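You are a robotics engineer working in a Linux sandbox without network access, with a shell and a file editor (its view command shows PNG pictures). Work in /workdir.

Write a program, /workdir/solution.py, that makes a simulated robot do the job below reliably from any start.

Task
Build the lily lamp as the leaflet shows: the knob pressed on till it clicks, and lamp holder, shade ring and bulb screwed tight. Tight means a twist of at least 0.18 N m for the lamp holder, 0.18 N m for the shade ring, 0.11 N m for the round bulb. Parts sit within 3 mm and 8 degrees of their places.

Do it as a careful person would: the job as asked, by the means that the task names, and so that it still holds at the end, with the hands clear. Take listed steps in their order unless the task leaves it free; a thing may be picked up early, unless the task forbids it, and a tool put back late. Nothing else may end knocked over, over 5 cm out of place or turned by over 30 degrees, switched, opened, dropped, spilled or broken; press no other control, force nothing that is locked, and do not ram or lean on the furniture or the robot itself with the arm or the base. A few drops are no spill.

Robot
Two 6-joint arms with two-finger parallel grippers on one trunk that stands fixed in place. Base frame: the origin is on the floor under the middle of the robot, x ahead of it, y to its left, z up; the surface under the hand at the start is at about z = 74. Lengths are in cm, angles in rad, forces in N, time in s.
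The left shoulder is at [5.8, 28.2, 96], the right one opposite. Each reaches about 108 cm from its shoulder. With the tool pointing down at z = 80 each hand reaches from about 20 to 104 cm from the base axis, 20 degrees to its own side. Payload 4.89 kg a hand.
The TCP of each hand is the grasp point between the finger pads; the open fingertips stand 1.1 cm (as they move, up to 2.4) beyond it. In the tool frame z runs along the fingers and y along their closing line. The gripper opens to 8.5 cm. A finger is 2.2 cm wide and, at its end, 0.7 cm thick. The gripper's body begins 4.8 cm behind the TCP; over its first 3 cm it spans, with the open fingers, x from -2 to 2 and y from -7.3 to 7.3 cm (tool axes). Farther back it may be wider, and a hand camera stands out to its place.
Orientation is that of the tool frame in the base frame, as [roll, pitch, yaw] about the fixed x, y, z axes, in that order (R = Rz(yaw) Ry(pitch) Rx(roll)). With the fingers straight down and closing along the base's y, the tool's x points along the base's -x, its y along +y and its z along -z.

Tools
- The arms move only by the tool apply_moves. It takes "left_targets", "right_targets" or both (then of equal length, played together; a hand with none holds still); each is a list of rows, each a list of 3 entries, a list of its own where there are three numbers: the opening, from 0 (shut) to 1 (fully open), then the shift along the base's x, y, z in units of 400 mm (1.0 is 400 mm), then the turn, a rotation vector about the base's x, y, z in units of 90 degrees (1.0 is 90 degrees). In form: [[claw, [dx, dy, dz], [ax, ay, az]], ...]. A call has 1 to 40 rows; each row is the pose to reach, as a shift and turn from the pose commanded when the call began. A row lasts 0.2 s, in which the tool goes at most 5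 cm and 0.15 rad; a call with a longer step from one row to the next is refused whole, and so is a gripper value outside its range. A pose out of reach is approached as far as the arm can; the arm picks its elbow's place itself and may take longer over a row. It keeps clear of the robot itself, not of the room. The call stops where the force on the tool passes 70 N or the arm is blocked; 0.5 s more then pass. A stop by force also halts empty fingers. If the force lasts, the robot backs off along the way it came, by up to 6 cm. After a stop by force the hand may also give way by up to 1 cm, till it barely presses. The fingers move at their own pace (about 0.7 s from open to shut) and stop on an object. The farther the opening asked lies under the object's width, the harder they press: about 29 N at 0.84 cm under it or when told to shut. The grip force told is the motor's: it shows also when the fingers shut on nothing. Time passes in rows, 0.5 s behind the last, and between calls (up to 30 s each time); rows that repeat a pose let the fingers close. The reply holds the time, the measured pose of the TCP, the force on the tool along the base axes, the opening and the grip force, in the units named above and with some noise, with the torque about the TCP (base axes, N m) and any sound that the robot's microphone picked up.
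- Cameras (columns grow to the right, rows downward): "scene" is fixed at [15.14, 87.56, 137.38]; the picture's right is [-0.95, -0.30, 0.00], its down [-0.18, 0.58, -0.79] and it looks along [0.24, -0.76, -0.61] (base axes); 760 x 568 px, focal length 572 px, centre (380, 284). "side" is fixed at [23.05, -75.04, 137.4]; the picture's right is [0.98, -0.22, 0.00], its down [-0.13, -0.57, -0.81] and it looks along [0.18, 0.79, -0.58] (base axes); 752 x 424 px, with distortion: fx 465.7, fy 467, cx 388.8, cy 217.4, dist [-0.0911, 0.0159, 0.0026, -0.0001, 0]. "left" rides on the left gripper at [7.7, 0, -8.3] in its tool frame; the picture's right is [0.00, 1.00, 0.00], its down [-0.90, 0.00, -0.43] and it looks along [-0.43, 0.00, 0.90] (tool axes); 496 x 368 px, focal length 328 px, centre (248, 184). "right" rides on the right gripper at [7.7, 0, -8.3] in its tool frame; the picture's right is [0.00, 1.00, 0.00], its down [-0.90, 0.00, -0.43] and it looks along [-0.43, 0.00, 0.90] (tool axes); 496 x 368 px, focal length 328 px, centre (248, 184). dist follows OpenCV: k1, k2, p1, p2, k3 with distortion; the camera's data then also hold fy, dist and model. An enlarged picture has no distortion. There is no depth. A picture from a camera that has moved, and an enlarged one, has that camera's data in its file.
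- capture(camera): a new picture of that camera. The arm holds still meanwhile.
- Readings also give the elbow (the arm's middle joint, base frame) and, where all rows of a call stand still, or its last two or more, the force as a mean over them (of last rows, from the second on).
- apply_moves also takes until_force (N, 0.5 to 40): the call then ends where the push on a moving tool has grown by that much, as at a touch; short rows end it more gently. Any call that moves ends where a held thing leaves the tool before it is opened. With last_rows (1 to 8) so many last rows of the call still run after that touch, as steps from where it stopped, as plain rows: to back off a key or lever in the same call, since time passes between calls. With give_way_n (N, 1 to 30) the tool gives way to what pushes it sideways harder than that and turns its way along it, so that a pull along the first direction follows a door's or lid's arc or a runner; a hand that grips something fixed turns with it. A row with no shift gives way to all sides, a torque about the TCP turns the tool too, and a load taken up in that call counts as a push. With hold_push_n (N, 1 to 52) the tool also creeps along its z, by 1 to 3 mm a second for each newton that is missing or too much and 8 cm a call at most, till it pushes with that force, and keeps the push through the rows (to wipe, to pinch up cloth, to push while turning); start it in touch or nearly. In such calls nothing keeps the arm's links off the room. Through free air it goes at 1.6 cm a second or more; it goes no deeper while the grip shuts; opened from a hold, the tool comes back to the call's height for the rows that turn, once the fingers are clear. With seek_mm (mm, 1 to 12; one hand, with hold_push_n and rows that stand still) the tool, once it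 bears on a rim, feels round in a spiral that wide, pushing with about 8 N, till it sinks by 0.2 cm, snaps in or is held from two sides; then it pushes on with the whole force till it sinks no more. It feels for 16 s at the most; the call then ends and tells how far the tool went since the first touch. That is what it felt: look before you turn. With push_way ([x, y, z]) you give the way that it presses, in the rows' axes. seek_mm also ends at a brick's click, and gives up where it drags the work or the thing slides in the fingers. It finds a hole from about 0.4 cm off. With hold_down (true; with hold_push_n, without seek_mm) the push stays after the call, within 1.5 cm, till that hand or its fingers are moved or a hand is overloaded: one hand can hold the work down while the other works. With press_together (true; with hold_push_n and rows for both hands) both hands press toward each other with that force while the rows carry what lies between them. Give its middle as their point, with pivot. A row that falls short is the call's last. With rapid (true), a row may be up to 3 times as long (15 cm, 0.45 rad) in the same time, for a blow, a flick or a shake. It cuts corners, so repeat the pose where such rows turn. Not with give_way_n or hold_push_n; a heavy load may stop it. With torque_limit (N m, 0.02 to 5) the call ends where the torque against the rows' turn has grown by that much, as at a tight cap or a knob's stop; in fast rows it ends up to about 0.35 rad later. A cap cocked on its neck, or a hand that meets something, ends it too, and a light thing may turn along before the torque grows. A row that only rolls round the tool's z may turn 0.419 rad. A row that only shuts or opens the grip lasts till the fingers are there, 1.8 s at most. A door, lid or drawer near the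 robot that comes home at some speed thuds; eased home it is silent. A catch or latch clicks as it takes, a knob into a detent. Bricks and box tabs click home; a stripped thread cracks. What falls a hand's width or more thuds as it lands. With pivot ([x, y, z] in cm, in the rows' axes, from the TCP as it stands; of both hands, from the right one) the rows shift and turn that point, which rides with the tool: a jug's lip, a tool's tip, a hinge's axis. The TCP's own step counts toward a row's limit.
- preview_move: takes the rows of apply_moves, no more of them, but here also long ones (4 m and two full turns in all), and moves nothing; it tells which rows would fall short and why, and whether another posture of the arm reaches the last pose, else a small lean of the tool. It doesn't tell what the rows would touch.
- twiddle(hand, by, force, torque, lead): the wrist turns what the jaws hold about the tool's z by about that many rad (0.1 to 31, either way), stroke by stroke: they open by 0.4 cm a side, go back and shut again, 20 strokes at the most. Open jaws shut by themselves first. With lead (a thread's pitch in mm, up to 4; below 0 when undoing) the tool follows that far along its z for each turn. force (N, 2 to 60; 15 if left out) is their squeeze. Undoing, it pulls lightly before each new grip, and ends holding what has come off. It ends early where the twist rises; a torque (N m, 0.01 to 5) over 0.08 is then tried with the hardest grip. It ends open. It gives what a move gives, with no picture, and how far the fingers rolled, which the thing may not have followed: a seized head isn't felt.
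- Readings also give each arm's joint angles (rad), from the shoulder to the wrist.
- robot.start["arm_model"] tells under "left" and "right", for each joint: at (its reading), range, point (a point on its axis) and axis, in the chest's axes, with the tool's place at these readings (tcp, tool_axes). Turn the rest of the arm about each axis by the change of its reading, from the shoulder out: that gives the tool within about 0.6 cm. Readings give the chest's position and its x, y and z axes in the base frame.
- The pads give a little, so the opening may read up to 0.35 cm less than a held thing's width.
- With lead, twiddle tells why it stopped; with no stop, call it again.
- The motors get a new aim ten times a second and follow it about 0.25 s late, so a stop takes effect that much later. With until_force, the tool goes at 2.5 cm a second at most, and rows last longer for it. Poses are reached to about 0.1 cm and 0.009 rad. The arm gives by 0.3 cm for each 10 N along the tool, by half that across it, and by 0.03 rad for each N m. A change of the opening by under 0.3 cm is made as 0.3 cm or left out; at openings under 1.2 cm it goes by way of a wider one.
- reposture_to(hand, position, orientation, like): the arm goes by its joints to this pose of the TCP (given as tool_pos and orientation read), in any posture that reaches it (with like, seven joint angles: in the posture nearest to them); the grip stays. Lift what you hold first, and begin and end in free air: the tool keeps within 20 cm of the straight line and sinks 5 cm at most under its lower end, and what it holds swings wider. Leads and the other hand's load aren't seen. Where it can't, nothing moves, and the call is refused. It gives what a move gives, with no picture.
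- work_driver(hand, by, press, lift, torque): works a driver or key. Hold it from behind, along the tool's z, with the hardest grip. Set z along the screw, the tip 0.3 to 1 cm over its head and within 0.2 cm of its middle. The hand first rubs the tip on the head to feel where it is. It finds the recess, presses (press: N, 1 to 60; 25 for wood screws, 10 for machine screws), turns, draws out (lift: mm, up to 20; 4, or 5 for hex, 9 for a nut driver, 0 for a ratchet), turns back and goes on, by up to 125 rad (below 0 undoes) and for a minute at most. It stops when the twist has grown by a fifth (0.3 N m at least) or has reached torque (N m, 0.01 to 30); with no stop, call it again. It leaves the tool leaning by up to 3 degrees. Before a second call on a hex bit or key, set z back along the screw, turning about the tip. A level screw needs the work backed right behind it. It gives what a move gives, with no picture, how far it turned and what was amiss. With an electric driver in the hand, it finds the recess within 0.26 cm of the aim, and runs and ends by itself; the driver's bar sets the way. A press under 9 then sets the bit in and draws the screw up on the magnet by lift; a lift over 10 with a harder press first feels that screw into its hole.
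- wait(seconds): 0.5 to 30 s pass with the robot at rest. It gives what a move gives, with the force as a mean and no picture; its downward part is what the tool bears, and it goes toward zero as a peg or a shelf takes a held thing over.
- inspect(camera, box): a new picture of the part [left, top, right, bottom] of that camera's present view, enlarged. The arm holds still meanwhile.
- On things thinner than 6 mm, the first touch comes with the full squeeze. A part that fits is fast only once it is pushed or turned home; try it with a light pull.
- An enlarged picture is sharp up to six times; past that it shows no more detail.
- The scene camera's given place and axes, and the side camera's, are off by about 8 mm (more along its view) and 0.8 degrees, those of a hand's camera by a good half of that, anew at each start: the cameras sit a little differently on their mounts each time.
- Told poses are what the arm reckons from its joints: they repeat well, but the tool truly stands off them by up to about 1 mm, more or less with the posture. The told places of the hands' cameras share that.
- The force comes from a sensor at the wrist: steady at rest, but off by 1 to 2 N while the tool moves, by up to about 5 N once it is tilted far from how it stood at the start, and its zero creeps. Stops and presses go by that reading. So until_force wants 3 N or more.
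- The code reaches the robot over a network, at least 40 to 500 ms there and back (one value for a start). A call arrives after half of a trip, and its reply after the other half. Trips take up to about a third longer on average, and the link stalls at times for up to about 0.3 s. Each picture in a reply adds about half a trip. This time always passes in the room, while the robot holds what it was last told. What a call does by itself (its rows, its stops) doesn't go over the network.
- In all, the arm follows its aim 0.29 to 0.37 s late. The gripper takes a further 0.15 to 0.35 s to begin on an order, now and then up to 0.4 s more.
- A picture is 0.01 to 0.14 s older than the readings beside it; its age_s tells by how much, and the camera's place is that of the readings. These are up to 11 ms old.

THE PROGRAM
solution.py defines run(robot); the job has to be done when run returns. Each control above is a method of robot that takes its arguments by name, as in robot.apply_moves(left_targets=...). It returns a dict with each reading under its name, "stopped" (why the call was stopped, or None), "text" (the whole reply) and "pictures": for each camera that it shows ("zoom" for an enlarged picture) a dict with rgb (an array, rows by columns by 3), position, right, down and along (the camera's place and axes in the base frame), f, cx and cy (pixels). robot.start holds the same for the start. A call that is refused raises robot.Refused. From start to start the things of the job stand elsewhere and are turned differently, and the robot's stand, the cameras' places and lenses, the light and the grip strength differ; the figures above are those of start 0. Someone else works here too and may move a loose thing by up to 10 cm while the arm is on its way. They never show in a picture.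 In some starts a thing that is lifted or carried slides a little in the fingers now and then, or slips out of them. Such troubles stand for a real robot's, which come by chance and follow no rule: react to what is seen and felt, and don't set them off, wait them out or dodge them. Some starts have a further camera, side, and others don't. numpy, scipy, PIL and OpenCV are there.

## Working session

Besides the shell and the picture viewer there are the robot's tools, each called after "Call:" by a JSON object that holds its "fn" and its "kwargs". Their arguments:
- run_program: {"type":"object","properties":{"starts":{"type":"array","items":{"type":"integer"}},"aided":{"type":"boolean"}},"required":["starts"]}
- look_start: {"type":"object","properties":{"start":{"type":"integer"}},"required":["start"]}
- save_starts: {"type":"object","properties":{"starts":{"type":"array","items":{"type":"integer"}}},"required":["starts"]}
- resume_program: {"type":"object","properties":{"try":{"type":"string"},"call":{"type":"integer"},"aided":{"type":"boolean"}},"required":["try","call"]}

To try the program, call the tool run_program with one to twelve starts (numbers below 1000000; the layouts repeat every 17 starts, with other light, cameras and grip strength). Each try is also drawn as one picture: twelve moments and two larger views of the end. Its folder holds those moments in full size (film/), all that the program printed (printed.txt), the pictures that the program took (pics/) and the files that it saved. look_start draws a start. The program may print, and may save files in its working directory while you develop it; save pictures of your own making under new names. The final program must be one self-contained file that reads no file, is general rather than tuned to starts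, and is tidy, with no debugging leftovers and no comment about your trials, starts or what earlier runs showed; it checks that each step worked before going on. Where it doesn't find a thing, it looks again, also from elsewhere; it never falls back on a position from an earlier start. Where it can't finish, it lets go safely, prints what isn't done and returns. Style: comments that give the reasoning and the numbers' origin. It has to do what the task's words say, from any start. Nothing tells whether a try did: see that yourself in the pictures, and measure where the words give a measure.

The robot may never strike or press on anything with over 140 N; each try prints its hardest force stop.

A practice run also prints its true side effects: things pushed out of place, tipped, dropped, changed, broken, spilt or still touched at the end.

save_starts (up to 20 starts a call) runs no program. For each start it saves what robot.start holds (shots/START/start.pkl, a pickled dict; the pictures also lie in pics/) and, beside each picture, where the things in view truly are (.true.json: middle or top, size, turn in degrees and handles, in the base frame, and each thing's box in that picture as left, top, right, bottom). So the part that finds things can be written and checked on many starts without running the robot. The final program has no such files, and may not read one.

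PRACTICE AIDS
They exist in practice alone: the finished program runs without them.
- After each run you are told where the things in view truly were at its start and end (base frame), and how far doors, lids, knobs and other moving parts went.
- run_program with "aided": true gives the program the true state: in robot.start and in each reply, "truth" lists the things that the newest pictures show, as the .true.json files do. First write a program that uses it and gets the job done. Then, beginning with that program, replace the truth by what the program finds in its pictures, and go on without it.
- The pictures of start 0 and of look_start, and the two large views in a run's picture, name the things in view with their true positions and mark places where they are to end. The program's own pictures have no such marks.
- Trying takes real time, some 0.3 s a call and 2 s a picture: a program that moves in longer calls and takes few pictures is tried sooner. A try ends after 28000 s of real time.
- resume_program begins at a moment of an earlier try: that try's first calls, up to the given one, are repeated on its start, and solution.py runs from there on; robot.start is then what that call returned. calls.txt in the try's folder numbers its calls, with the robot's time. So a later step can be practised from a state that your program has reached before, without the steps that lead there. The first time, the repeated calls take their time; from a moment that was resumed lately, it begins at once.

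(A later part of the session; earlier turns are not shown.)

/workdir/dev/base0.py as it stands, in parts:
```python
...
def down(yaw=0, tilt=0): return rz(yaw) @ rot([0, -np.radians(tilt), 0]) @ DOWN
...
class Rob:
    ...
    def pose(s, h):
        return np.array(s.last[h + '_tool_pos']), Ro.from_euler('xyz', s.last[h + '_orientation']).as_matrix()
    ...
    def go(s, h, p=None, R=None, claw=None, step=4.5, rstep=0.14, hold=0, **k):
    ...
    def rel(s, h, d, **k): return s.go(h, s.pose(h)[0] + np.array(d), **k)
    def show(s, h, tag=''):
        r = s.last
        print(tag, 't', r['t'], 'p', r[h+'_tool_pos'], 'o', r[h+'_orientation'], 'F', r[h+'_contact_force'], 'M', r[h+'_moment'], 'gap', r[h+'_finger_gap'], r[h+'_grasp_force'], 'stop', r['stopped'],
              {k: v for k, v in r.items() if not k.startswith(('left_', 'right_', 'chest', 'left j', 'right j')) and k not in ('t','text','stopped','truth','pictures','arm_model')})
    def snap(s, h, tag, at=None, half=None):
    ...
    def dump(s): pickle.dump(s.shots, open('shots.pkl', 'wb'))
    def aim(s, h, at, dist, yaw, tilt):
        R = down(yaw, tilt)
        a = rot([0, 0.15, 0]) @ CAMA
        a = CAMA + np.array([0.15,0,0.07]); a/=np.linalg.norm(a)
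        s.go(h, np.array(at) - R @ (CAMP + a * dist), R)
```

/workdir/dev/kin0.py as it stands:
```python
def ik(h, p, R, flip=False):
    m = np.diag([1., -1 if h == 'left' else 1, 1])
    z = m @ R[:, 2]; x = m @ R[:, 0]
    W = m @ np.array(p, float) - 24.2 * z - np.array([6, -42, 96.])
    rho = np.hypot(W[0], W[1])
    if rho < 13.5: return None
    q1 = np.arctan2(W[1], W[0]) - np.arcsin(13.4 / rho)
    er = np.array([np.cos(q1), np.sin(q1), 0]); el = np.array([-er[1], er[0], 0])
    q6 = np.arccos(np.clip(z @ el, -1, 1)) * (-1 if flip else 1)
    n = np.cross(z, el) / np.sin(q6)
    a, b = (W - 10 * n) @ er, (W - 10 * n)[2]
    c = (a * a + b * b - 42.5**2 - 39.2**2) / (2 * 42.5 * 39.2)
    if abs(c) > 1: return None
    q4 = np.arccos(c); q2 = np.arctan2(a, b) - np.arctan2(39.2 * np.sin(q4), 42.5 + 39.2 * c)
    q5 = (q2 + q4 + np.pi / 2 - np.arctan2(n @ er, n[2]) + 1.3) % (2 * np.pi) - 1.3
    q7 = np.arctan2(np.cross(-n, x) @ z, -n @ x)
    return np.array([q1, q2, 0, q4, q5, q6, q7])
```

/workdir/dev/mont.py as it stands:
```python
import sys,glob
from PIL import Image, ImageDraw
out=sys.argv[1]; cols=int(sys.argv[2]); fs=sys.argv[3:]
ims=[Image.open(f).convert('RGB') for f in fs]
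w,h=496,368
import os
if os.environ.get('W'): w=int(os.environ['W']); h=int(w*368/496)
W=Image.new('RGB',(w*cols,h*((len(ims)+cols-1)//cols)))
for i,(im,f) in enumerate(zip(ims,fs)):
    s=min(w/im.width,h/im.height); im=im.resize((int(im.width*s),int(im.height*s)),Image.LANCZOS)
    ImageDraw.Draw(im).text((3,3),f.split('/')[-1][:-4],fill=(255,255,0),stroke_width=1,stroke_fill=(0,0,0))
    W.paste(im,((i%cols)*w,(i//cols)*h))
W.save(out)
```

```bash
cd /workdir; d=$(ls -d runs/*|tail -1); cut -c1-700 $d/printed.txt
```

```text
[-0.058  0.194  0.     1.635  1.83   1.571 -0.057] [-0.058, 0.194, 0.0, 1.635, 1.829, 1.571, -0.058]
[0.244 0.238 0.    1.409 1.647 1.571 0.243] [0.244, 0.239, 0.0, 1.408, 1.648, 1.573, 0.243]
(-10, 0, -5) err [ 0.   -0.06 -0.01] [ 0.    -0.004 -0.001] 1.4 [0.1, 0.2, 0.1] [-0.02, 0.02, 0.02]
(0, 0, 0) err [ 0.03 -0.06 -0.01] [0.001 0.    0.   ] 2.5 [0.1, 0.1, 0.1] [-0.01, 0.0, 0.01]
(0, 0, 0) err [ 0.02 -0.06 -0.01] [0.001 0.    0.   ] 3.7 [0.4, 0.2, 0.1] [-0.02, 0.05, 0.01]
(0.1, 0, 0) err [ 0.02 -0.04 -0.01] [0.001 0.    0.   ] 4.8 [-0.1, 0.2, 0.0] [-0.01, -0.03, 0.01]
(0.05, 0, 0) err [-0.03 -0.04 -0.01] [0.001 0.    0.   ] 6.0 [0.0, 0.2, -0.1] [-0.01, -0.03, 0.02]
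(-0.05, 0, 0) err [ 0.02 -0.04 -0.01] [0.001 0.    0.   ] 7.1 [-0.2, 0.3, -0.1] [-0.02, -0.04, 0.01]
(0, 0.05, 0) err [-0.02  0.03 -0.01] [0.001 0.    0.   ] 8.2 [-0.1, 0.2, 0.2] [-0.01, -0.03, 0.0]
(0, -0.1, 0) err [0.01 0.02 0.  ] [0.001 0.    0.   ] 9.4 [-0.1, 0.2, -0.1] [-0.01, -0.02, 0.0]
(0, 0, -3) err [ 0.01  0.02 -0.08] [-0.001 -0.    -0.   ] 10.5 [0.1, 0.5, 0.2] [-0.05, -0.01, 0.01]
(0, 0, 0) err [ 0.03  0.02 -0.06] [0.001 0.    0.   ] 11.7 [0.3, 0.5, 0.2] [-0.06, 0.01, 0.0]
(0, 0, 3) err [ 0.04  0.03 -0.08] [ 0.001 -0.002  0.   ] 12.8 [-0.2, 0.2, -0.4] [-0.02, -0.05, -0.01]
(0, -10, 0) err [ 0.02  0.   -0.07] [ 0.004  0.    -0.   ] 14.3 [-0.1, 0.7, 0.1] [-0.08, -0.02, -0.02]
(0, 0, 0) err [ 0.02  0.   -0.04] [-0.001 -0.    -0.   ] 15.5 [-0.3, 0.7, 0.3] [-0.08, -0.05, -0.01]
(0, 10, 0) err [ 0.01  0.02 -0.08] [-0.005 -0.    -0.001] 17.0 [0.3, 0.0, 0.3] [0.02, 0.02, 0.0]
(0, 0, 0.05) err [ 0.    0.04 -0.11] [ 0.001  0.    -0.   ] 18.1 [-0.3, 0.0, 0.2] [0.02, -0.06, -0.01]
(0, 0, 0.05) err [ 0.01  0.04 -0.04] [ 0.001  0.    -0.   ] 19.3 [0.1, 0.2, 0.1] [-0.01, -0.01, -0.01]
[ 0.173 -0.187  0.     2.11   1.923  1.568 -1.398] [0.171, -0.188, 0.0, 2.112, 1.925, 1.567, -1.4] [ 41.98 -22.04 100.04] [0.4, -0.2, 0.4] [0.02, 0.03, -0.01]
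  cam [ 7.665  0.012 -8.323] [-0.43  -0.001  0.903] [-0.002  1.     0.   ]
[ 0.175 -0.185  0.     2.11   1.925  1.571  1.747] [0.175, -0.183, 0.0, 2.11, 1.925, 1.571, 1.745] [ 42.04 -22.02  99.99] [-0.4, -0.1, 0.0] [0.04, -0.07, 0.0]
  cam [ 7.75  -0.011 -8.32 ] [-0.431 -0.     0.902] [0.002 1.    0.002]
[ 0.257 -0.343  0.     2.447  2.613  1.701  0.218] [0.257, -0.344, 0.0, 2.447, 2.613, 1.7, 0.218] [ 41.98 -21.92 100.02] [-0.2, 1.4, -0.6] [-0.18, -0.08, -0.08]
  cam [ 7.684  0.065 -8.368] [-0.429 -0.002  0.903] [-0.002  1.     0.001]
[-0.374 -0.499  0.     2.59   2.265  0.713 -1.334] [-0.374, -0.499, 0.0, 2.59, 2.267, 0.714, -1.332] [ 42.03 -22.08  99.97] [0.6, 5.7, 0.6] [-0.54, 0.07, -0.18]
  cam [ 7.611  0.046 -8.295] [-0.428 -0.002  0.904] [-0.002  1.     0.002]
[0.136 0.102 0.    1.788 1.374 1.506 0.117] [0.136, 0.103, 0.0, 1.787, 1.374, 1.506, 0.117] [ 41.94 -21.95 100.02] [-0.3, -0.6, 1.1] [0.09, -0.1, -0.03]
  cam [ 7.652  0.061 -8.294] [-0.429 -0.001  0.903] [0.001 1.    0.001]
[30, 45, 77] [-0.712 -0.049  0.     2.874  2.825  1.571 -0.712] {'stopped': None, 'text': "left hand would fall short: row 1 (row 1: the arm would meet the robot's body; short by 3.5 cm and 0.0 rad; another posture of the arm reaches the last pose)", 'left hand would fall short': "row 1 (row 1: the arm would meet the robot's body; short by 3.5 cm and 0.0 rad; another posture of the arm reaches the last pose)", 'pictures': {}}
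[27, 45, 77] [-0.826 -0.178  0.     2.955  2.778  1.571 -0.826] {'stopped': None, 'text': "left hand would fall short: row 1 (row 1: the arm would meet the robot's body; short by 6.5 cm and 0.0 rad; another posture of the arm reaches the last pose)", 'left hand would fall short': "row 1 (row 1: the arm would meet the robot's body; short by 6.5 cm and 0.0 rad; another posture of the arm reaches the last pose)", 'pictures': {}}
[24.5, 45, 77] [-0.957 -0.395  0.     3.017  2.622  1.571 -0.957] {'stopped': None, 'text': "left hand would fall short: row 1 (row 1: the arm would meet the robot's body; short by 8.8 cm and 0.0 rad; another posture of the arm reaches the last pose)", 'left hand would fall short': "row 1 (row 1: the arm would meet the robot's body; short by 8.8 cm and 0.0 rad; another posture of the arm reaches the last pose)", 'pictures': {}}
[22, 41.5, 77] [-0.961 -1.09   0.     3.038  1.949  1.571 -0.961] {'stopped': None, 'text': "left hand would fall short: row 1 (row 1: the arm would meet the robot's body; short by 10.5 cm and 0.0 rad; no clear posture reaches the last pose from here; it does with the tool turned by [-0.192, 0.192, 0.0] rad about the base axes)", 'left hand would fall short': "row 1 (row 1: the arm would meet the robot's body; short by 10.5 cm and 0.0 rad; no clear posture reaches the last pose from here; it does with the tool turned by [-0.192, 0.192, 0.0] rad about the base axes)", 'pictures': {}}
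[21, 25.5, 77] [ 0.188 -0.122  0.     2.926  2.804  1.571  0.188] {'stopped': None, 'text': "left hand would fall short: row 1 (row 1: the arm would meet the robot's body; short by 7.0 cm and 0.0 rad; another posture of the arm reaches the last pose)", 'left hand would fall short': "row 1 (row 1: the arm would meet the robot's body; short by 7.0 cm and 0.0 rad; another posture of the arm reaches the last pose)", 'pictures': {}}
[81.5, 18, 77] [0.138 0.939 0.    1.164 2.103 1.571 0.138] {'stopped': None, 'text': 'every row is in reach', 'every row is in reach': '', 'pictures': {}}
[74, 5, 100] [0.324 0.697 0.    0.985 1.683 1.571 0.324] {'stopped': None, 'text': 'every row is in reach', 'every row is in reach': '', 'pictures': {}}
[74, 5, 112] [0.324 0.716 0.    0.645 1.362 1.571 0.324] {'stopped': None, 'text': 'every row is in reach', 'every row is in reach': '', 'pictures': {}}
[44, 5, 112] [0.517 0.051 0.    1.577 1.628 1.571 0.517] {'stopped': None, 'text': 'every row is in reach', 'every row is in reach': '', 'pictures': {}}
[22, 41.5, 77] [-0.479  0.006  0.     2.728  2.26   1.803 -0.423] {'stopped': None, 'text': 'every row is in reach', 'every row is in reach': '', 'pictures': {}}
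[22, 41.5, 77] [-1.372 -0.393  0.     2.936  2.028  1.472  0.172] {'stopped': None, 'text': "left hand would fall short: row 1 (row 1: the arm would meet the robot's body; short by 7.2 cm and 0.244 rad; no clear posture reaches the last pose from here; it does with the tool turned by [-0.367, 0.314, -0.192] rad about the base axes)", 'left hand would fall short': "row 1 (row 1: the arm would meet the robot's body; short by 7.2 cm and 0.244 rad; no clear posture reaches the last pose from here; it does with the tool turned by [-0.367, 0.314, -0.192] rad about the base axes)", 'pictures': {}}
[22, 41.5, 77] [-0.051  0.383  0.     3.031  3.444  2.094 -1.63 ] {'stopped': None, 'text': "left hand would fall short: row 1 (row 1: the arm would meet the robot's body; short by 7.7 cm and 0.262 rad; no clear posture reaches the last pose from here; it does with the tool turned by [0.0, 0.454, 0.262] rad about the base axes)", 'left hand would fall short': "row 1 (row 1: the arm would meet the robot's body; short by 7.7 cm and 0.262 rad; no clear posture reaches the last pose from here; it does with the tool turned by [0.0, 0.454, 0.262] rad about the base axes)", 'pictures': {}}
[22, 41.5, 77] [-1.372 -0.393  0.     2.936  2.028  1.472 -2.969] {'stopped': None, 'text': "left hand would fall short: row 1 (row 1: the arm would meet the robot's body; short by 10.0 cm and 0.332 rad; no clear posture reaches the last pose from here; it does with the tool turned by [0.0, 0.454, -0.262] rad about the base axes)", 'left hand would fall short': "row 1 (row 1: the arm would meet the robot's body; short by 10.0 cm and 0.332 rad; no clear posture reaches the last pose from here; it does with the tool turned by [0.0, 0.454, -0.262] rad about the base axes)", 'pictures': {}}
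[22, 41.5, 77] [1.223 1.085 0.    0.868 1.953 1.571 0.176] {'stopped': None, 'text': 'right hand would fall short: row 1 (row 1: the arm would meet the other arm; short by 4.9 cm and 0.07 rad; no clear posture reaches the last pose from here; it does with the tool turned by [0.262, 0.454, 0.0] rad about the base axes)', 'right hand would fall short': 'row 1 (row 1: the arm would meet the other arm; short by 4.9 cm and 0.07 rad; no clear posture reaches the last pose from here; it does with the tool turned by [0.262, 0.454, 0.0] rad about the base axes)', 'pictures': {}}
```

```bash
cd /workdir; cat > dev/e3.py <<'EOF'
def run(robot):
    b = Rob(robot); L='left'; Rr='right'
    # fingertip length against the opening
    b.go(L,[52,10.5,90],down(90))
    b.go(L,[52,10.5,90],down(0))
    for g in (8.5,):
        pass
    b.go(L,[53,14,90],down(90))
    for g in (0,1.2,2.2,3.2,4.2,5.5):
        b.go(L,[53,14,78.5],down(90),claw=g/8.5,hold=4)
        b.go(L,[53,14,76],down(90),step=0.1,until_force=3); b.show(L,f'touch {g}')
        b.rel(L,[0,0,1.5])
    b.go(L,[53,14,100],down(90))
    S=np.array([52,12,104.])
    def view(tag,half,at=None,elev=0,dist=24):
        at=S-[0,0,2.5] if at is None else at
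        b.aim(Rr,at,dist,55,74+elev); b.snap(Rr,tag,at,half)
    b.go(Rr,[40,-22,105],down(55,30))
    for yaw in (55,145):
        for g in (8.5,2.2):
            b.go(L,S,down(yaw),claw=g/8.5,hold=4)
            view(f'grip{yaw}_{g}',13,S+[0,0,8],dist=38)
    b.go(L,S,down(55),claw=2.2/8.5,hold=4); view('finger55',4.5,S+[0,0,1])
    b.go(L,S,down(145),claw=2.2/8.5,hold=4); view('finger145',4.5,S+[0,0,1])
    a=np.radians(24)
    parts=[('knob',[49.4,20.8],2.2,0.7,0,2),('sleeve',[46.2,-3.2],2.2,1.5,90,2.5),('holder',[45.6,3.2],2.6,3.2,90,3.5),('ring',[46.4,14.5],4.2,0.3,90,2.5),
           ('leaf',[42.3-4.05*np.cos(a),35.8-4.05*np.sin(a)],2.4,0.3,24,7),('calyx',[66.5,13.5],2.4,0.55,0,5),('large',[61,31.5],3.6,0.4,90,8),('medium',[63,-18.5],3.6,0.4,90,7)]
    for n,xy,w,zt,yaw,half in parts:
        if n in('sleeve','holder','medium'): b.go(Rr,[38,-35,105],down(0,0))
        tip=2.35 if w<3 else 2.2
        b.go(L,[*xy,96],down(yaw),claw=(w+1.0)/8.5,hold=2)
        b.snap(L,n+'_hover')
        b.go(L,[*xy,74.9+zt+tip+2],down(yaw))
        b.go(L,[*xy,74.9+zt+tip],down(yaw),until_force=5); b.show(L,n+' down')
        b.go(L,claw=0,hold=4); b.show(L,n+' grip')
        p,R=b.pose(L)
        b.go(L,[*xy,S[2]],down(yaw))
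        b.go(L,S,down(55 if n!='leaf' else 145)); b.show(L,n+' up')
        b.snap(L,n+'_own',S-[0,0,2],min(half,4))
        view(n+'_side',half); view(n+'_under',min(half,3),elev=25)
        if n in('sleeve','holder','medium'): b.go(Rr,[38,-35,105],down(0,0))
        b.go(L,[*xy,S[2]],down(yaw)); b.go(L,p+[0,0,1],R); b.go(L,p,R,until_force=5); b.go(L,claw=(w+1)/8.5,hold=4); b.rel(L,[0,0,20])
    b.dump()
EOF
cat dev/base0.py dev/kin0.py dev/e3.py > solution.py
```

```text
(no output)
```

Call:
{"fn": "run_program", "kwargs": {"starts": [9], "aided": true}}

```text
start 9: the program ran to its end; ended at 310 s after 183 calls; force stops 0; side effects: none; picture: runs/007_start9/film.png
truly, at the start (base frame, cm): lamp foot middle [59.0, 0.0, 82.4], turned -90.0 degrees; stem sleeve middle [35.4, 9.6, 75.1], turned 95.0 degrees; stem leaf middle [42.3, 35.8, 76.2], turned 24.0 degrees; stem sleeve middle [37.1, -5.1, 75.4], turned -164.0 degrees; stem leaf middle [41.0, 22.2, 76.2], turned 164.0 degrees; stem sleeve middle [46.2, -3.2, 76.3], turned -5.0 degrees; green star calyx middle [66.5, 13.0, 75.5], turned -90.0 degrees; large petal whorl middle [61.0, 31.5, 76.8], turned -90.0 degrees; medium petal whorl middle [63.0, -18.5, 77.1], turned -90.0 degrees; small petal whorl middle [45.9, -39.8, 77.3], turned 128.0 degrees; lamp holder middle [45.6, 3.2, 77.3], turned -158.0 degrees; shade ring middle [46.4, 14.5, 75.5], turned -80.0 degrees; round bulb middle [50.7, -21.0, 76.5], turned -13.0 degrees; dimmer knob middle [49.4, 20.8, 75.7], turned 21.0 degrees; red lead middle [66.7, -54.5, 74.3]; lamp work board middle [56.0, 0.0, 75.2], turned -90.0 degrees
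truly, at the end (base frame, cm): lamp foot middle [59.0, 0.0, 82.4], turned -90.0 degrees; stem sleeve middle [35.4, 9.6, 75.1], turned 95.0 degrees; stem leaf middle [42.4, 35.8, 76.2], turned 25.0 degrees; stem sleeve middle [37.1, -5.1, 75.4], turned -164.0 degrees; stem leaf middle [41.0, 22.2, 76.2], turned 164.0 degrees; stem sleeve middle [46.1, -3.2, 76.3], turned -5.0 degrees; green star calyx middle [66.5, 13.0, 75.5], turned -90.0 degrees; large petal whorl middle [60.9, 31.5, 76.8], turned -90.0 degrees; medium petal whorl middle [63.0, -18.4, 77.1], turned -90.0 degrees; small petal whorl middle [45.9, -39.8, 77.3], turned 128.0 degrees; lamp holder middle [45.5, 3.2, 77.3], turned -159.0 degrees; shade ring middle [46.4, 14.5, 75.5], turned -79.0 degrees; round bulb middle [50.6, -21.6, 76.5], turned -57.0 degrees; dimmer knob middle [49.3, 20.8, 75.7], turned 21.0 degrees; lamp work board middle [56.0, 0.0, 75.2], turned -90.0 degrees; lily lamp leaflet middle [87.5, 8.1, 87.3], turned -96.0 degrees
p t 151.6 p [52.08, 12.02, 104.05] o [-3.138, -0.002, -2.18] F [-0.3, -0.8, -0.1] M [0.08, -0.02, -0.01] gap 2.64 35.1 stop None {}
STOP stopped in row 1 (left hand): the force on the tool changed by as much as was asked; the commanded pose now lies on the row's line, as far along as the tool got
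ring down t 174.8 p [46.38, 14.53, 77.39] o [3.142, 0.0, -1.567] F [-0.1, 0.0, -0.2] M [-0.03, 0.0, 0.01] gap 5.25 0.0 stop None {}
ring grip t 176.9 p [46.38, 14.53, 77.39] o [3.142, 0.0, -1.569] F [0.2, 0.0, 0.0] M [-0.04, 0.04, 0.0] gap 4.11 35.8 stop None {}
ring up t 180.6 p [52.03, 12.05, 103.98] o [-3.14, -0.002, -2.183] F [1.0, 0.2, -0.1] M [-0.05, 0.15, 0.0] gap 4.11 35.4 stop None {}
leaf down t 201.0 p [38.72, 34.12, 77.59] o [-3.134, -0.003, -2.717] F [0.0, -0.5, 0.3] M [0.03, 0.0, 0.01] gap 3.45 0.1 stop None {}
leaf grip t 203.3 p [38.71, 34.15, 77.5] o [-3.134, -0.003, -2.717] F [-0.4, -0.5, 0.3] M [0.01, -0.05, 0.0] gap 2.4 36.0 stop None {}
leaf up t 209.2 p [52.05, 11.94, 104.07] o [3.136, 0.005, -0.613] F [-0.2, -0.1, -0.2] M [-0.04, -0.02, -0.01] gap 2.4 35.8 stop None {}
STOP stopped in row 1 (left hand): the force on the tool changed by as much as was asked; the commanded pose now lies on the row's line, as far along as the tool got
calyx down t 229.9 p [66.52, 13.52, 77.77] o [3.142, -0.002, 3.14] F [-0.4, 0.0, -0.1] M [-0.03, -0.03, -0.01] gap 3.39 0.1 stop None {}
calyx grip t 232.3 p [66.52, 13.52, 77.78] o [3.142, -0.002, 3.14] F [-0.1, -0.2, 0.0] M [0.0, 0.03, 0.0] gap 2.61 35.9 stop None {}
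calyx up t 236.3 p [52.03, 12.04, 104.03] o [3.138, 0.002, -2.19] F [0.0, -0.1, -0.2] M [-0.01, 0.02, 0.0] gap 2.61 35.8 stop None {}
large down t 255.9 p [61.05, 31.54, 77.57] o [-3.138, -0.001, -1.571] F [0.8, 0.5, 2.6] M [-0.07, 0.09, -0.02] gap 4.59 0.5 stop None {}
large grip t 258.4 p [61.05, 31.53, 77.62] o [-3.14, -0.001, -1.571] F [0.8, -0.2, 3.2] M [0.02, 0.14, -0.01] gap 4.08 33.8 stop None {}
large up t 262.1 p [52.06, 11.94, 103.98] o [3.138, 0.002, -2.183] F [-0.5, 0.0, -0.5] M [-0.04, -0.04, -0.01] gap 4.08 33.9 stop None {}
medium down t 285.0 p [63.06, -18.53, 77.57] o [-3.138, -0.005, -1.565] F [-0.7, 0.0, 2.6] M [-0.05, -0.08, 0.01] gap 4.59 0.1 stop None {}
medium grip t 287.5 p [63.05, -18.53, 77.62] o [-3.14, -0.005, -1.565] F [-0.6, 0.5, 2.9] M [-0.08, -0.03, -0.01] gap 4.08 34.0 stop None {}
medium up t 291.9 p [51.96, 12.02, 103.89] o [3.14, -0.002, -2.18] F [0.7, -0.1, -0.1] M [-0.02, 0.1, -0.01] gap 4.08 33.9 stop None {}
```

```bash
cd /workdir; d=$(ls -d runs/*|tail -1); cut -c1-220 $d/printed.txt; python3 dev/mont.py v/a.png 3 $d/z*grip*.png $d/z*finger*.png;  W=400 python3 dev/mont.py v/b.png 6 $(ls $d/z*own.png $d/z*side.png $d/z*under.png | sort)
```

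```text
STOP stopped in row 15 (left hand): the force on the tool changed by as much as was asked; the commanded pose now lies on the row's line, as far along as the tool got
touch 0 t 15.1 p [52.95, 14.0, 77.29] o [-3.14, -0.003, -1.574] F [0.5, -0.3, 0.4] M [0.01, 0.08, 0.0] gap 0.0 25.8 stop stopped in row 15 (left hand): the force on the tool changed by as much as was asked; the commanded
STOP stopped in row 15 (left hand): the force on the tool changed by as much as was asked; the commanded pose now lies on the row's line, as far along as the tool got
touch 1.2 t 21.3 p [52.99, 14.04, 77.36] o [-3.14, -0.004, -1.574] F [0.5, -0.9, 0.5] M [0.1, 0.07, 0.0] gap 1.2 0.0 stop stopped in row 15 (left hand): the force on the tool changed by as much as was asked; the commande
STOP stopped in row 15 (left hand): the force on the tool changed by as much as was asked; the commanded pose now lies on the row's line, as far along as the tool got
touch 2.2 t 27.6 p [53.04, 14.01, 77.33] o [3.138, 0.004, -1.566] F [-0.3, 0.3, 0.6] M [-0.07, -0.03, -0.01] gap 2.19 0.0 stop stopped in row 15 (left hand): the force on the tool changed by as much as was asked; the com
STOP stopped in row 15 (left hand): the force on the tool changed by as much as was asked; the commanded pose now lies on the row's line, as far along as the tool got
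touch 3.2 t 33.9 p [53.01, 13.98, 77.26] o [-3.14, -0.002, -1.567] F [0.5, 0.5, -0.2] M [-0.08, 0.07, 0.0] gap 3.21 0.0 stop stopped in row 15 (left hand): the force on the tool changed by as much as was asked; the comma
STOP stopped in row 16 (left hand): the force on the tool changed by as much as was asked; the commanded pose now lies on the row's line, as far along as the tool got
touch 4.2 t 40.4 p [53.02, 13.98, 77.11] o [-3.141, -0.002, -1.567] F [0.4, 0.2, 0.3] M [-0.05, 0.05, 0.01] gap 4.2 0.1 stop stopped in row 16 (left hand): the force on the tool changed by as much as was asked; the comma
STOP stopped in row 19 (left hand): the force on the tool changed by as much as was asked; the commanded pose now lies on the row's line, as far along as the tool got
touch 5.5 t 47.5 p [53.01, 13.99, 76.92] o [3.138, 0.005, -1.576] F [0.5, -0.2, 0.1] M [0.01, 0.08, 0.0] gap 5.49 0.1 stop stopped in row 19 (left hand): the force on the tool changed by as much as was asked; the command
knob down t 87.3 p [49.42, 20.81, 77.92] o [3.139, 0.0, -3.14] F [0.4, -0.5, 0.1] M [0.05, 0.07, -0.02] gap 3.24 0.1 stop None {}
knob grip t 89.6 p [49.42, 20.81, 77.93] o [3.139, 0.0, -3.14] F [0.3, -0.5, 0.2] M [0.06, 0.05, -0.01] gap 2.19 36.1 stop None {}
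knob up t 93.7 p [52.04, 11.94, 104.0] o [3.138, -0.003, -2.18] F [-0.1, -0.4, -0.8] M [0.03, -0.01, 0.0] gap 2.19 35.8 stop None {}
sleeve down t 116.2 p [46.18, -3.2, 78.75] o [3.135, 0.005, -1.566] F [-0.1, -0.9, -0.3] M [0.13, 0.0, -0.02] gap 3.15 0.0 stop None {}
sleeve grip t 118.3 p [46.18, -3.19, 78.77] o [3.141, -0.002, -1.565] F [0.0, -0.5, 0.2] M [0.06, -0.04, 0.0] gap 2.19 35.9 stop None {}
sleeve up t 122.0 p [52.07, 12.07, 104.03] o [3.14, 0.0, -2.182] F [0.6, -0.6, 0.4] M [0.06, 0.09, -0.01] gap 2.19 35.7 stop None {}
holder down t 145.6 p [45.52, 3.22, 80.45] o [3.14, 0.0, -1.571] F [0.3, -0.6, 0.1] M [0.06, 0.06, 0.0] gap 3.57 0.0 stop None {}
holder grip t 147.9 p [45.52, 3.22, 80.47] o [3.14, 0.0, -1.571] F [0.3, -0.3, 0.4] M [0.02, 0.05, 0.0] gap 2.67 35.8 stop None {}
holder up t 151.6 p [52.08, 12.02, 104.05] o [-3.138, -0.002, -2.18] F [-0.3, -0.8, -0.1] M [0.08, -0.02, -0.01] gap 2.64 35.1 stop None {}
STOP stopped in row 1 (left hand): the force on the tool changed by as much as was asked; the commanded pose now lies on the row's line, as far along as the tool got
ring down t 174.8 p [46.38, 14.53, 77.39] o [3.142, 0.0, -1.567] F [-0.1, 0.0, -0.2] M [-0.03, 0.0, 0.01] gap 5.25 0.0 stop None {}
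ring grip t 176.9 p [46.38, 14.53, 77.39] o [3.142, 0.0, -1.569] F [0.2, 0.0, 0.0] M [-0.04, 0.04, 0.0] gap 4.11 35.8 stop None {}
ring up t 180.6 p [52.03, 12.05, 103.98] o [-3.14, -0.002, -2.183] F [1.0, 0.2, -0.1] M [-0.05, 0.15, 0.0] gap 4.11 35.4 stop None {}
leaf down t 201.0 p [38.72, 34.12, 77.59] o [-3.134, -0.003, -2.717] F [0.0, -0.5, 0.3] M [0.03, 0.0, 0.01] gap 3.45 0.1 stop None {}
leaf grip t 203.3 p [38.71, 34.15, 77.5] o [-3.134, -0.003, -2.717] F [-0.4, -0.5, 0.3] M [0.01, -0.05, 0.0] gap 2.4 36.0 stop None {}
leaf up t 209.2 p [52.05, 11.94, 104.07] o [3.136, 0.005, -0.613] F [-0.2, -0.1, -0.2] M [-0.04, -0.02, -0.01] gap 2.4 35.8 stop None {}
STOP stopped in row 1 (left hand): the force on the tool changed by as much as was asked; the commanded pose now lies on the row's line, as far along as the tool got
calyx down t 229.9 p [66.52, 13.52, 77.77] o [3.142, -0.002, 3.14] F [-0.4, 0.0, -0.1] M [-0.03, -0.03, -0.01] gap 3.39 0.1 stop None {}
calyx grip t 232.3 p [66.52, 13.52, 77.78] o [3.142, -0.002, 3.14] F [-0.1, -0.2, 0.0] M [0.0, 0.03, 0.0] gap 2.61 35.9 stop None {}
calyx up t 236.3 p [52.03, 12.04, 104.03] o [3.138, 0.002, -2.19] F [0.0, -0.1, -0.2] M [-0.01, 0.02, 0.0] gap 2.61 35.8 stop None {}
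large down t 255.9 p [61.05, 31.54, 77.57] o [-3.138, -0.001, -1.571] F [0.8, 0.5, 2.6] M [-0.07, 0.09, -0.02] gap 4.59 0.5 stop None {}
large grip t 258.4 p [61.05, 31.53, 77.62] o [-3.14, -0.001, -1.571] F [0.8, -0.2, 3.2] M [0.02, 0.14, -0.01] gap 4.08 33.8 stop None {}
large up t 262.1 p [52.06, 11.94, 103.98] o [3.138, 0.002, -2.183] F [-0.5, 0.0, -0.5] M [-0.04, -0.04, -0.01] gap 4.08 33.9 stop None {}
medium down t 285.0 p [63.06, -18.53, 77.57] o [-3.138, -0.005, -1.565] F [-0.7, 0.0, 2.6] M [-0.05, -0.08, 0.01] gap 4.59 0.1 stop None {}
medium grip t 287.5 p [63.05, -18.53, 77.62] o [-3.14, -0.005, -1.565] F [-0.6, 0.5, 2.9] M [-0.08, -0.03, -0.01] gap 4.08 34.0 stop None {}
medium up t 291.9 p [51.96, 12.02, 103.89] o [3.14, -0.002, -2.18] F [0.7, -0.1, -0.1] M [-0.02, 0.1, -0.01] gap 4.08 33.9 stop None {}
```

View /workdir/v/a.png

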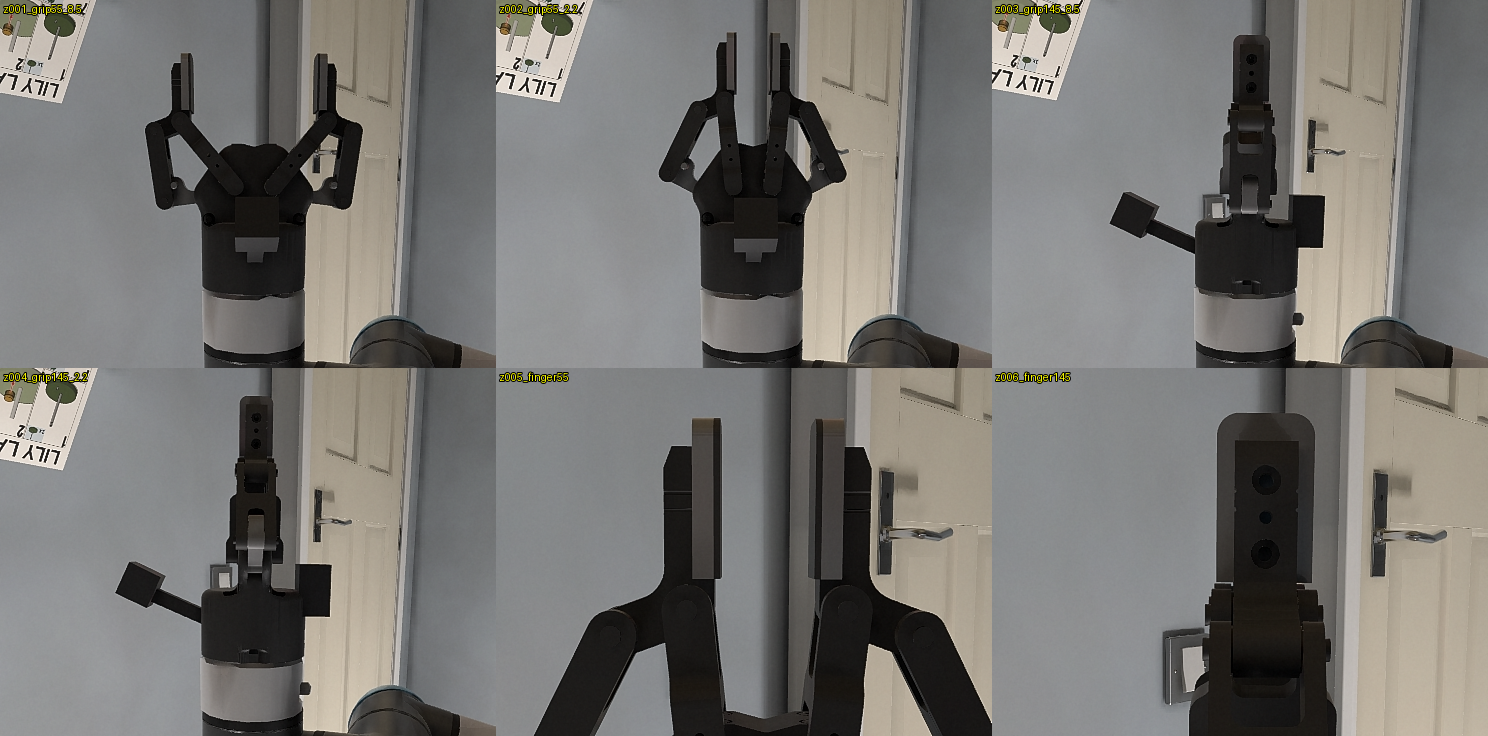

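View /workdir/v/b.png

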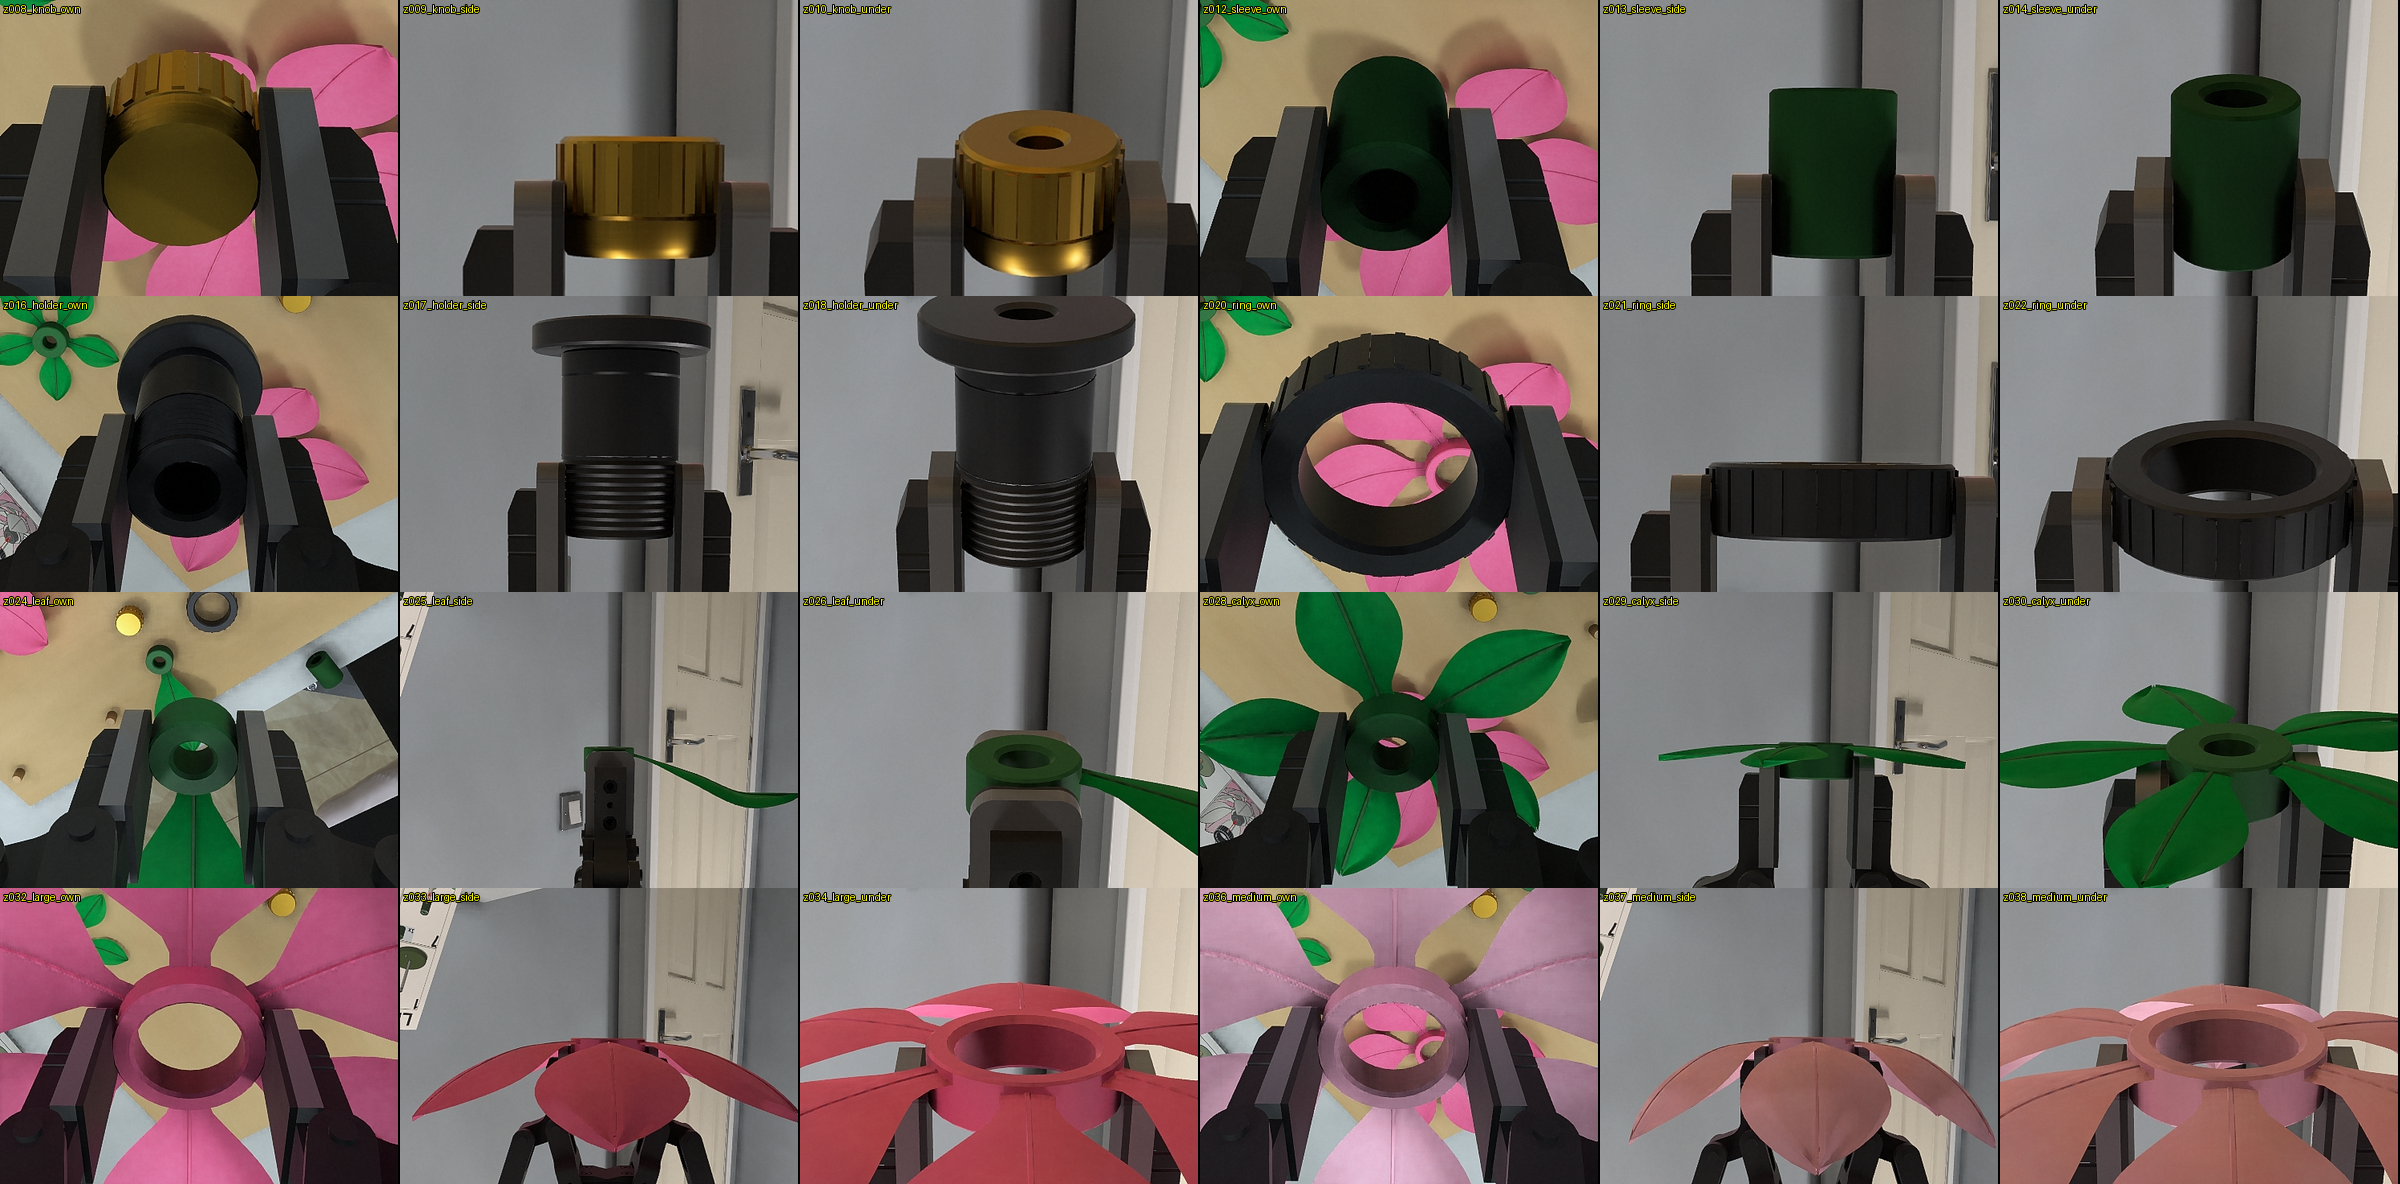

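```bash
cd /workdir; cat > dev/leaflet.py <<'EOF'
import cv2, json, numpy as np, glob
d='runs/002_start13/pics/'
fs=sorted(glob.glob(d+'*zoom.json'))
C=[(json.load(open(f)),cv2.imread(f[:-4]+'png')) for f in fs]
c0,im0=C[0]
g=cv2.cvtColor(im0,cv2.COLOR_BGR2GRAY)
cv2.imwrite('v/l0.png',cv2.resize(im0,None,fx=2,fy=2,interpolation=cv2.INTER_CUBIC))
EOF
python3 dev/leaflet.py
```

```text
(no output)
```

View /workdir/v/l0.png

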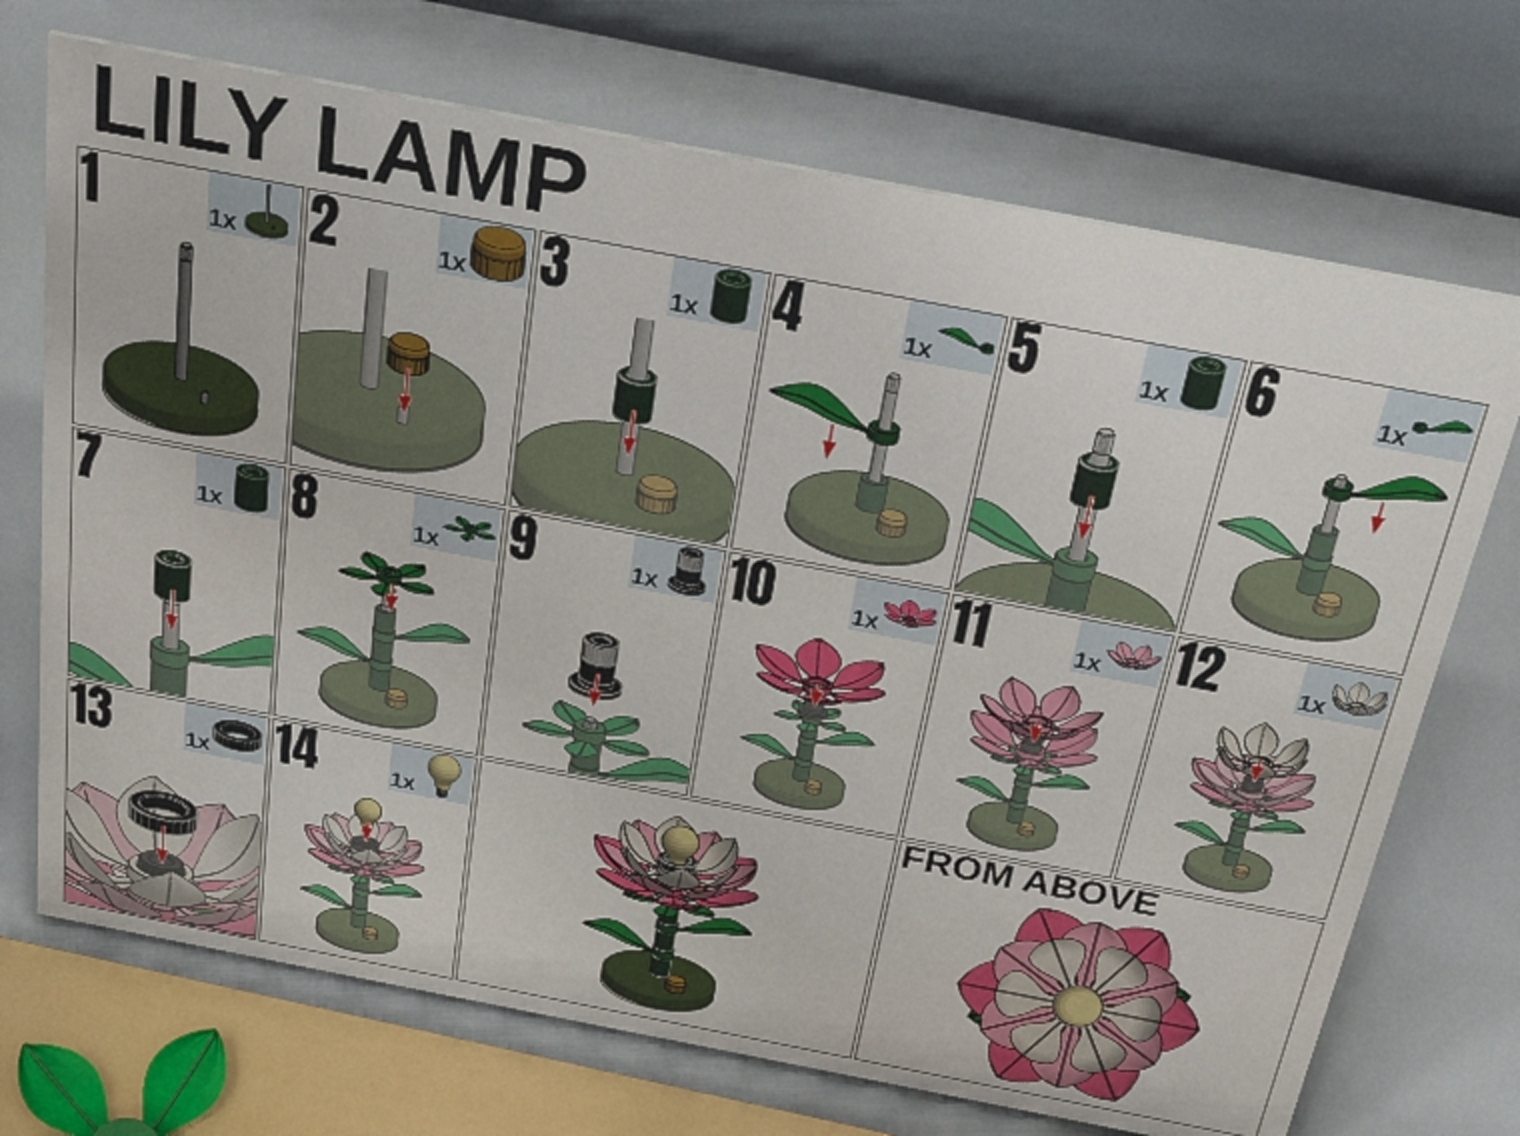

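```bash
cd /workdir; cat >> dev/leaflet.py <<'EOF'
K=lambda c:np.array([[c['f'],0,c['cx']-.5],[0,c['f'],c['cy']-.5],[0,0,1]])
q=(np.array([[77,146],[1488,405],[1256,1135],[64,901]])+.5)/2-.5
r=np.c_[q,np.ones(4)]@np.linalg.inv(K(c0)).T
ex=np.cross(np.cross(r[0],r[1]),np.cross(r[3],r[2])); ex/=np.linalg.norm(ex)*np.sign(ex[0])
ey=np.cross(np.cross(r[0],r[3]),np.cross(r[1],r[2])); ey/=np.linalg.norm(ey)*np.sign(ey[1])
print('ortho',ex@ey)
n=np.cross(ex,ey); P=r/(r@n)[:,None]; s=np.linalg.norm(P[1]-P[0])/40; print('h',np.linalg.norm(P[3]-P[0])/s)
S=90
H=np.c_[ex*s/S,ey*s/S,P[0]]
out=np.zeros((int(25*S),40*S,3),np.uint8)
for c,im in C:
    w=cv2.warpPerspective(im,K(c)@H,out.shape[1::-1],flags=cv2.INTER_CUBIC|cv2.WARP_INVERSE_MAP)
    m=cv2.warpPerspective(np.full(im.shape[:2],255,np.uint8),K(c)@H,out.shape[1::-1],flags=cv2.WARP_INVERSE_MAP)==255
    out[m]=w[m]
out=cv2.convertScaleAbs(out,alpha=1.45)
cv2.imwrite('v/leaflet_rect.png',out)
def cell(i,j,w=1): return out[int(j*8*S):int((j+1)*8*S),int(i*600):int((i+w)*600)]
top=np.hstack([cell(0,0),cell(5,0),cell(1,1)]); bot=np.hstack([cell(2,1),cell(3,1),out[16*S:24*S,2700:3300]])
cv2.imwrite('v/a.png',np.vstack([top,bot]))
EOF
python3 dev/leaflet.py
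```

```text
ortho 0.005084778577641599
h 26.107954152292457
```

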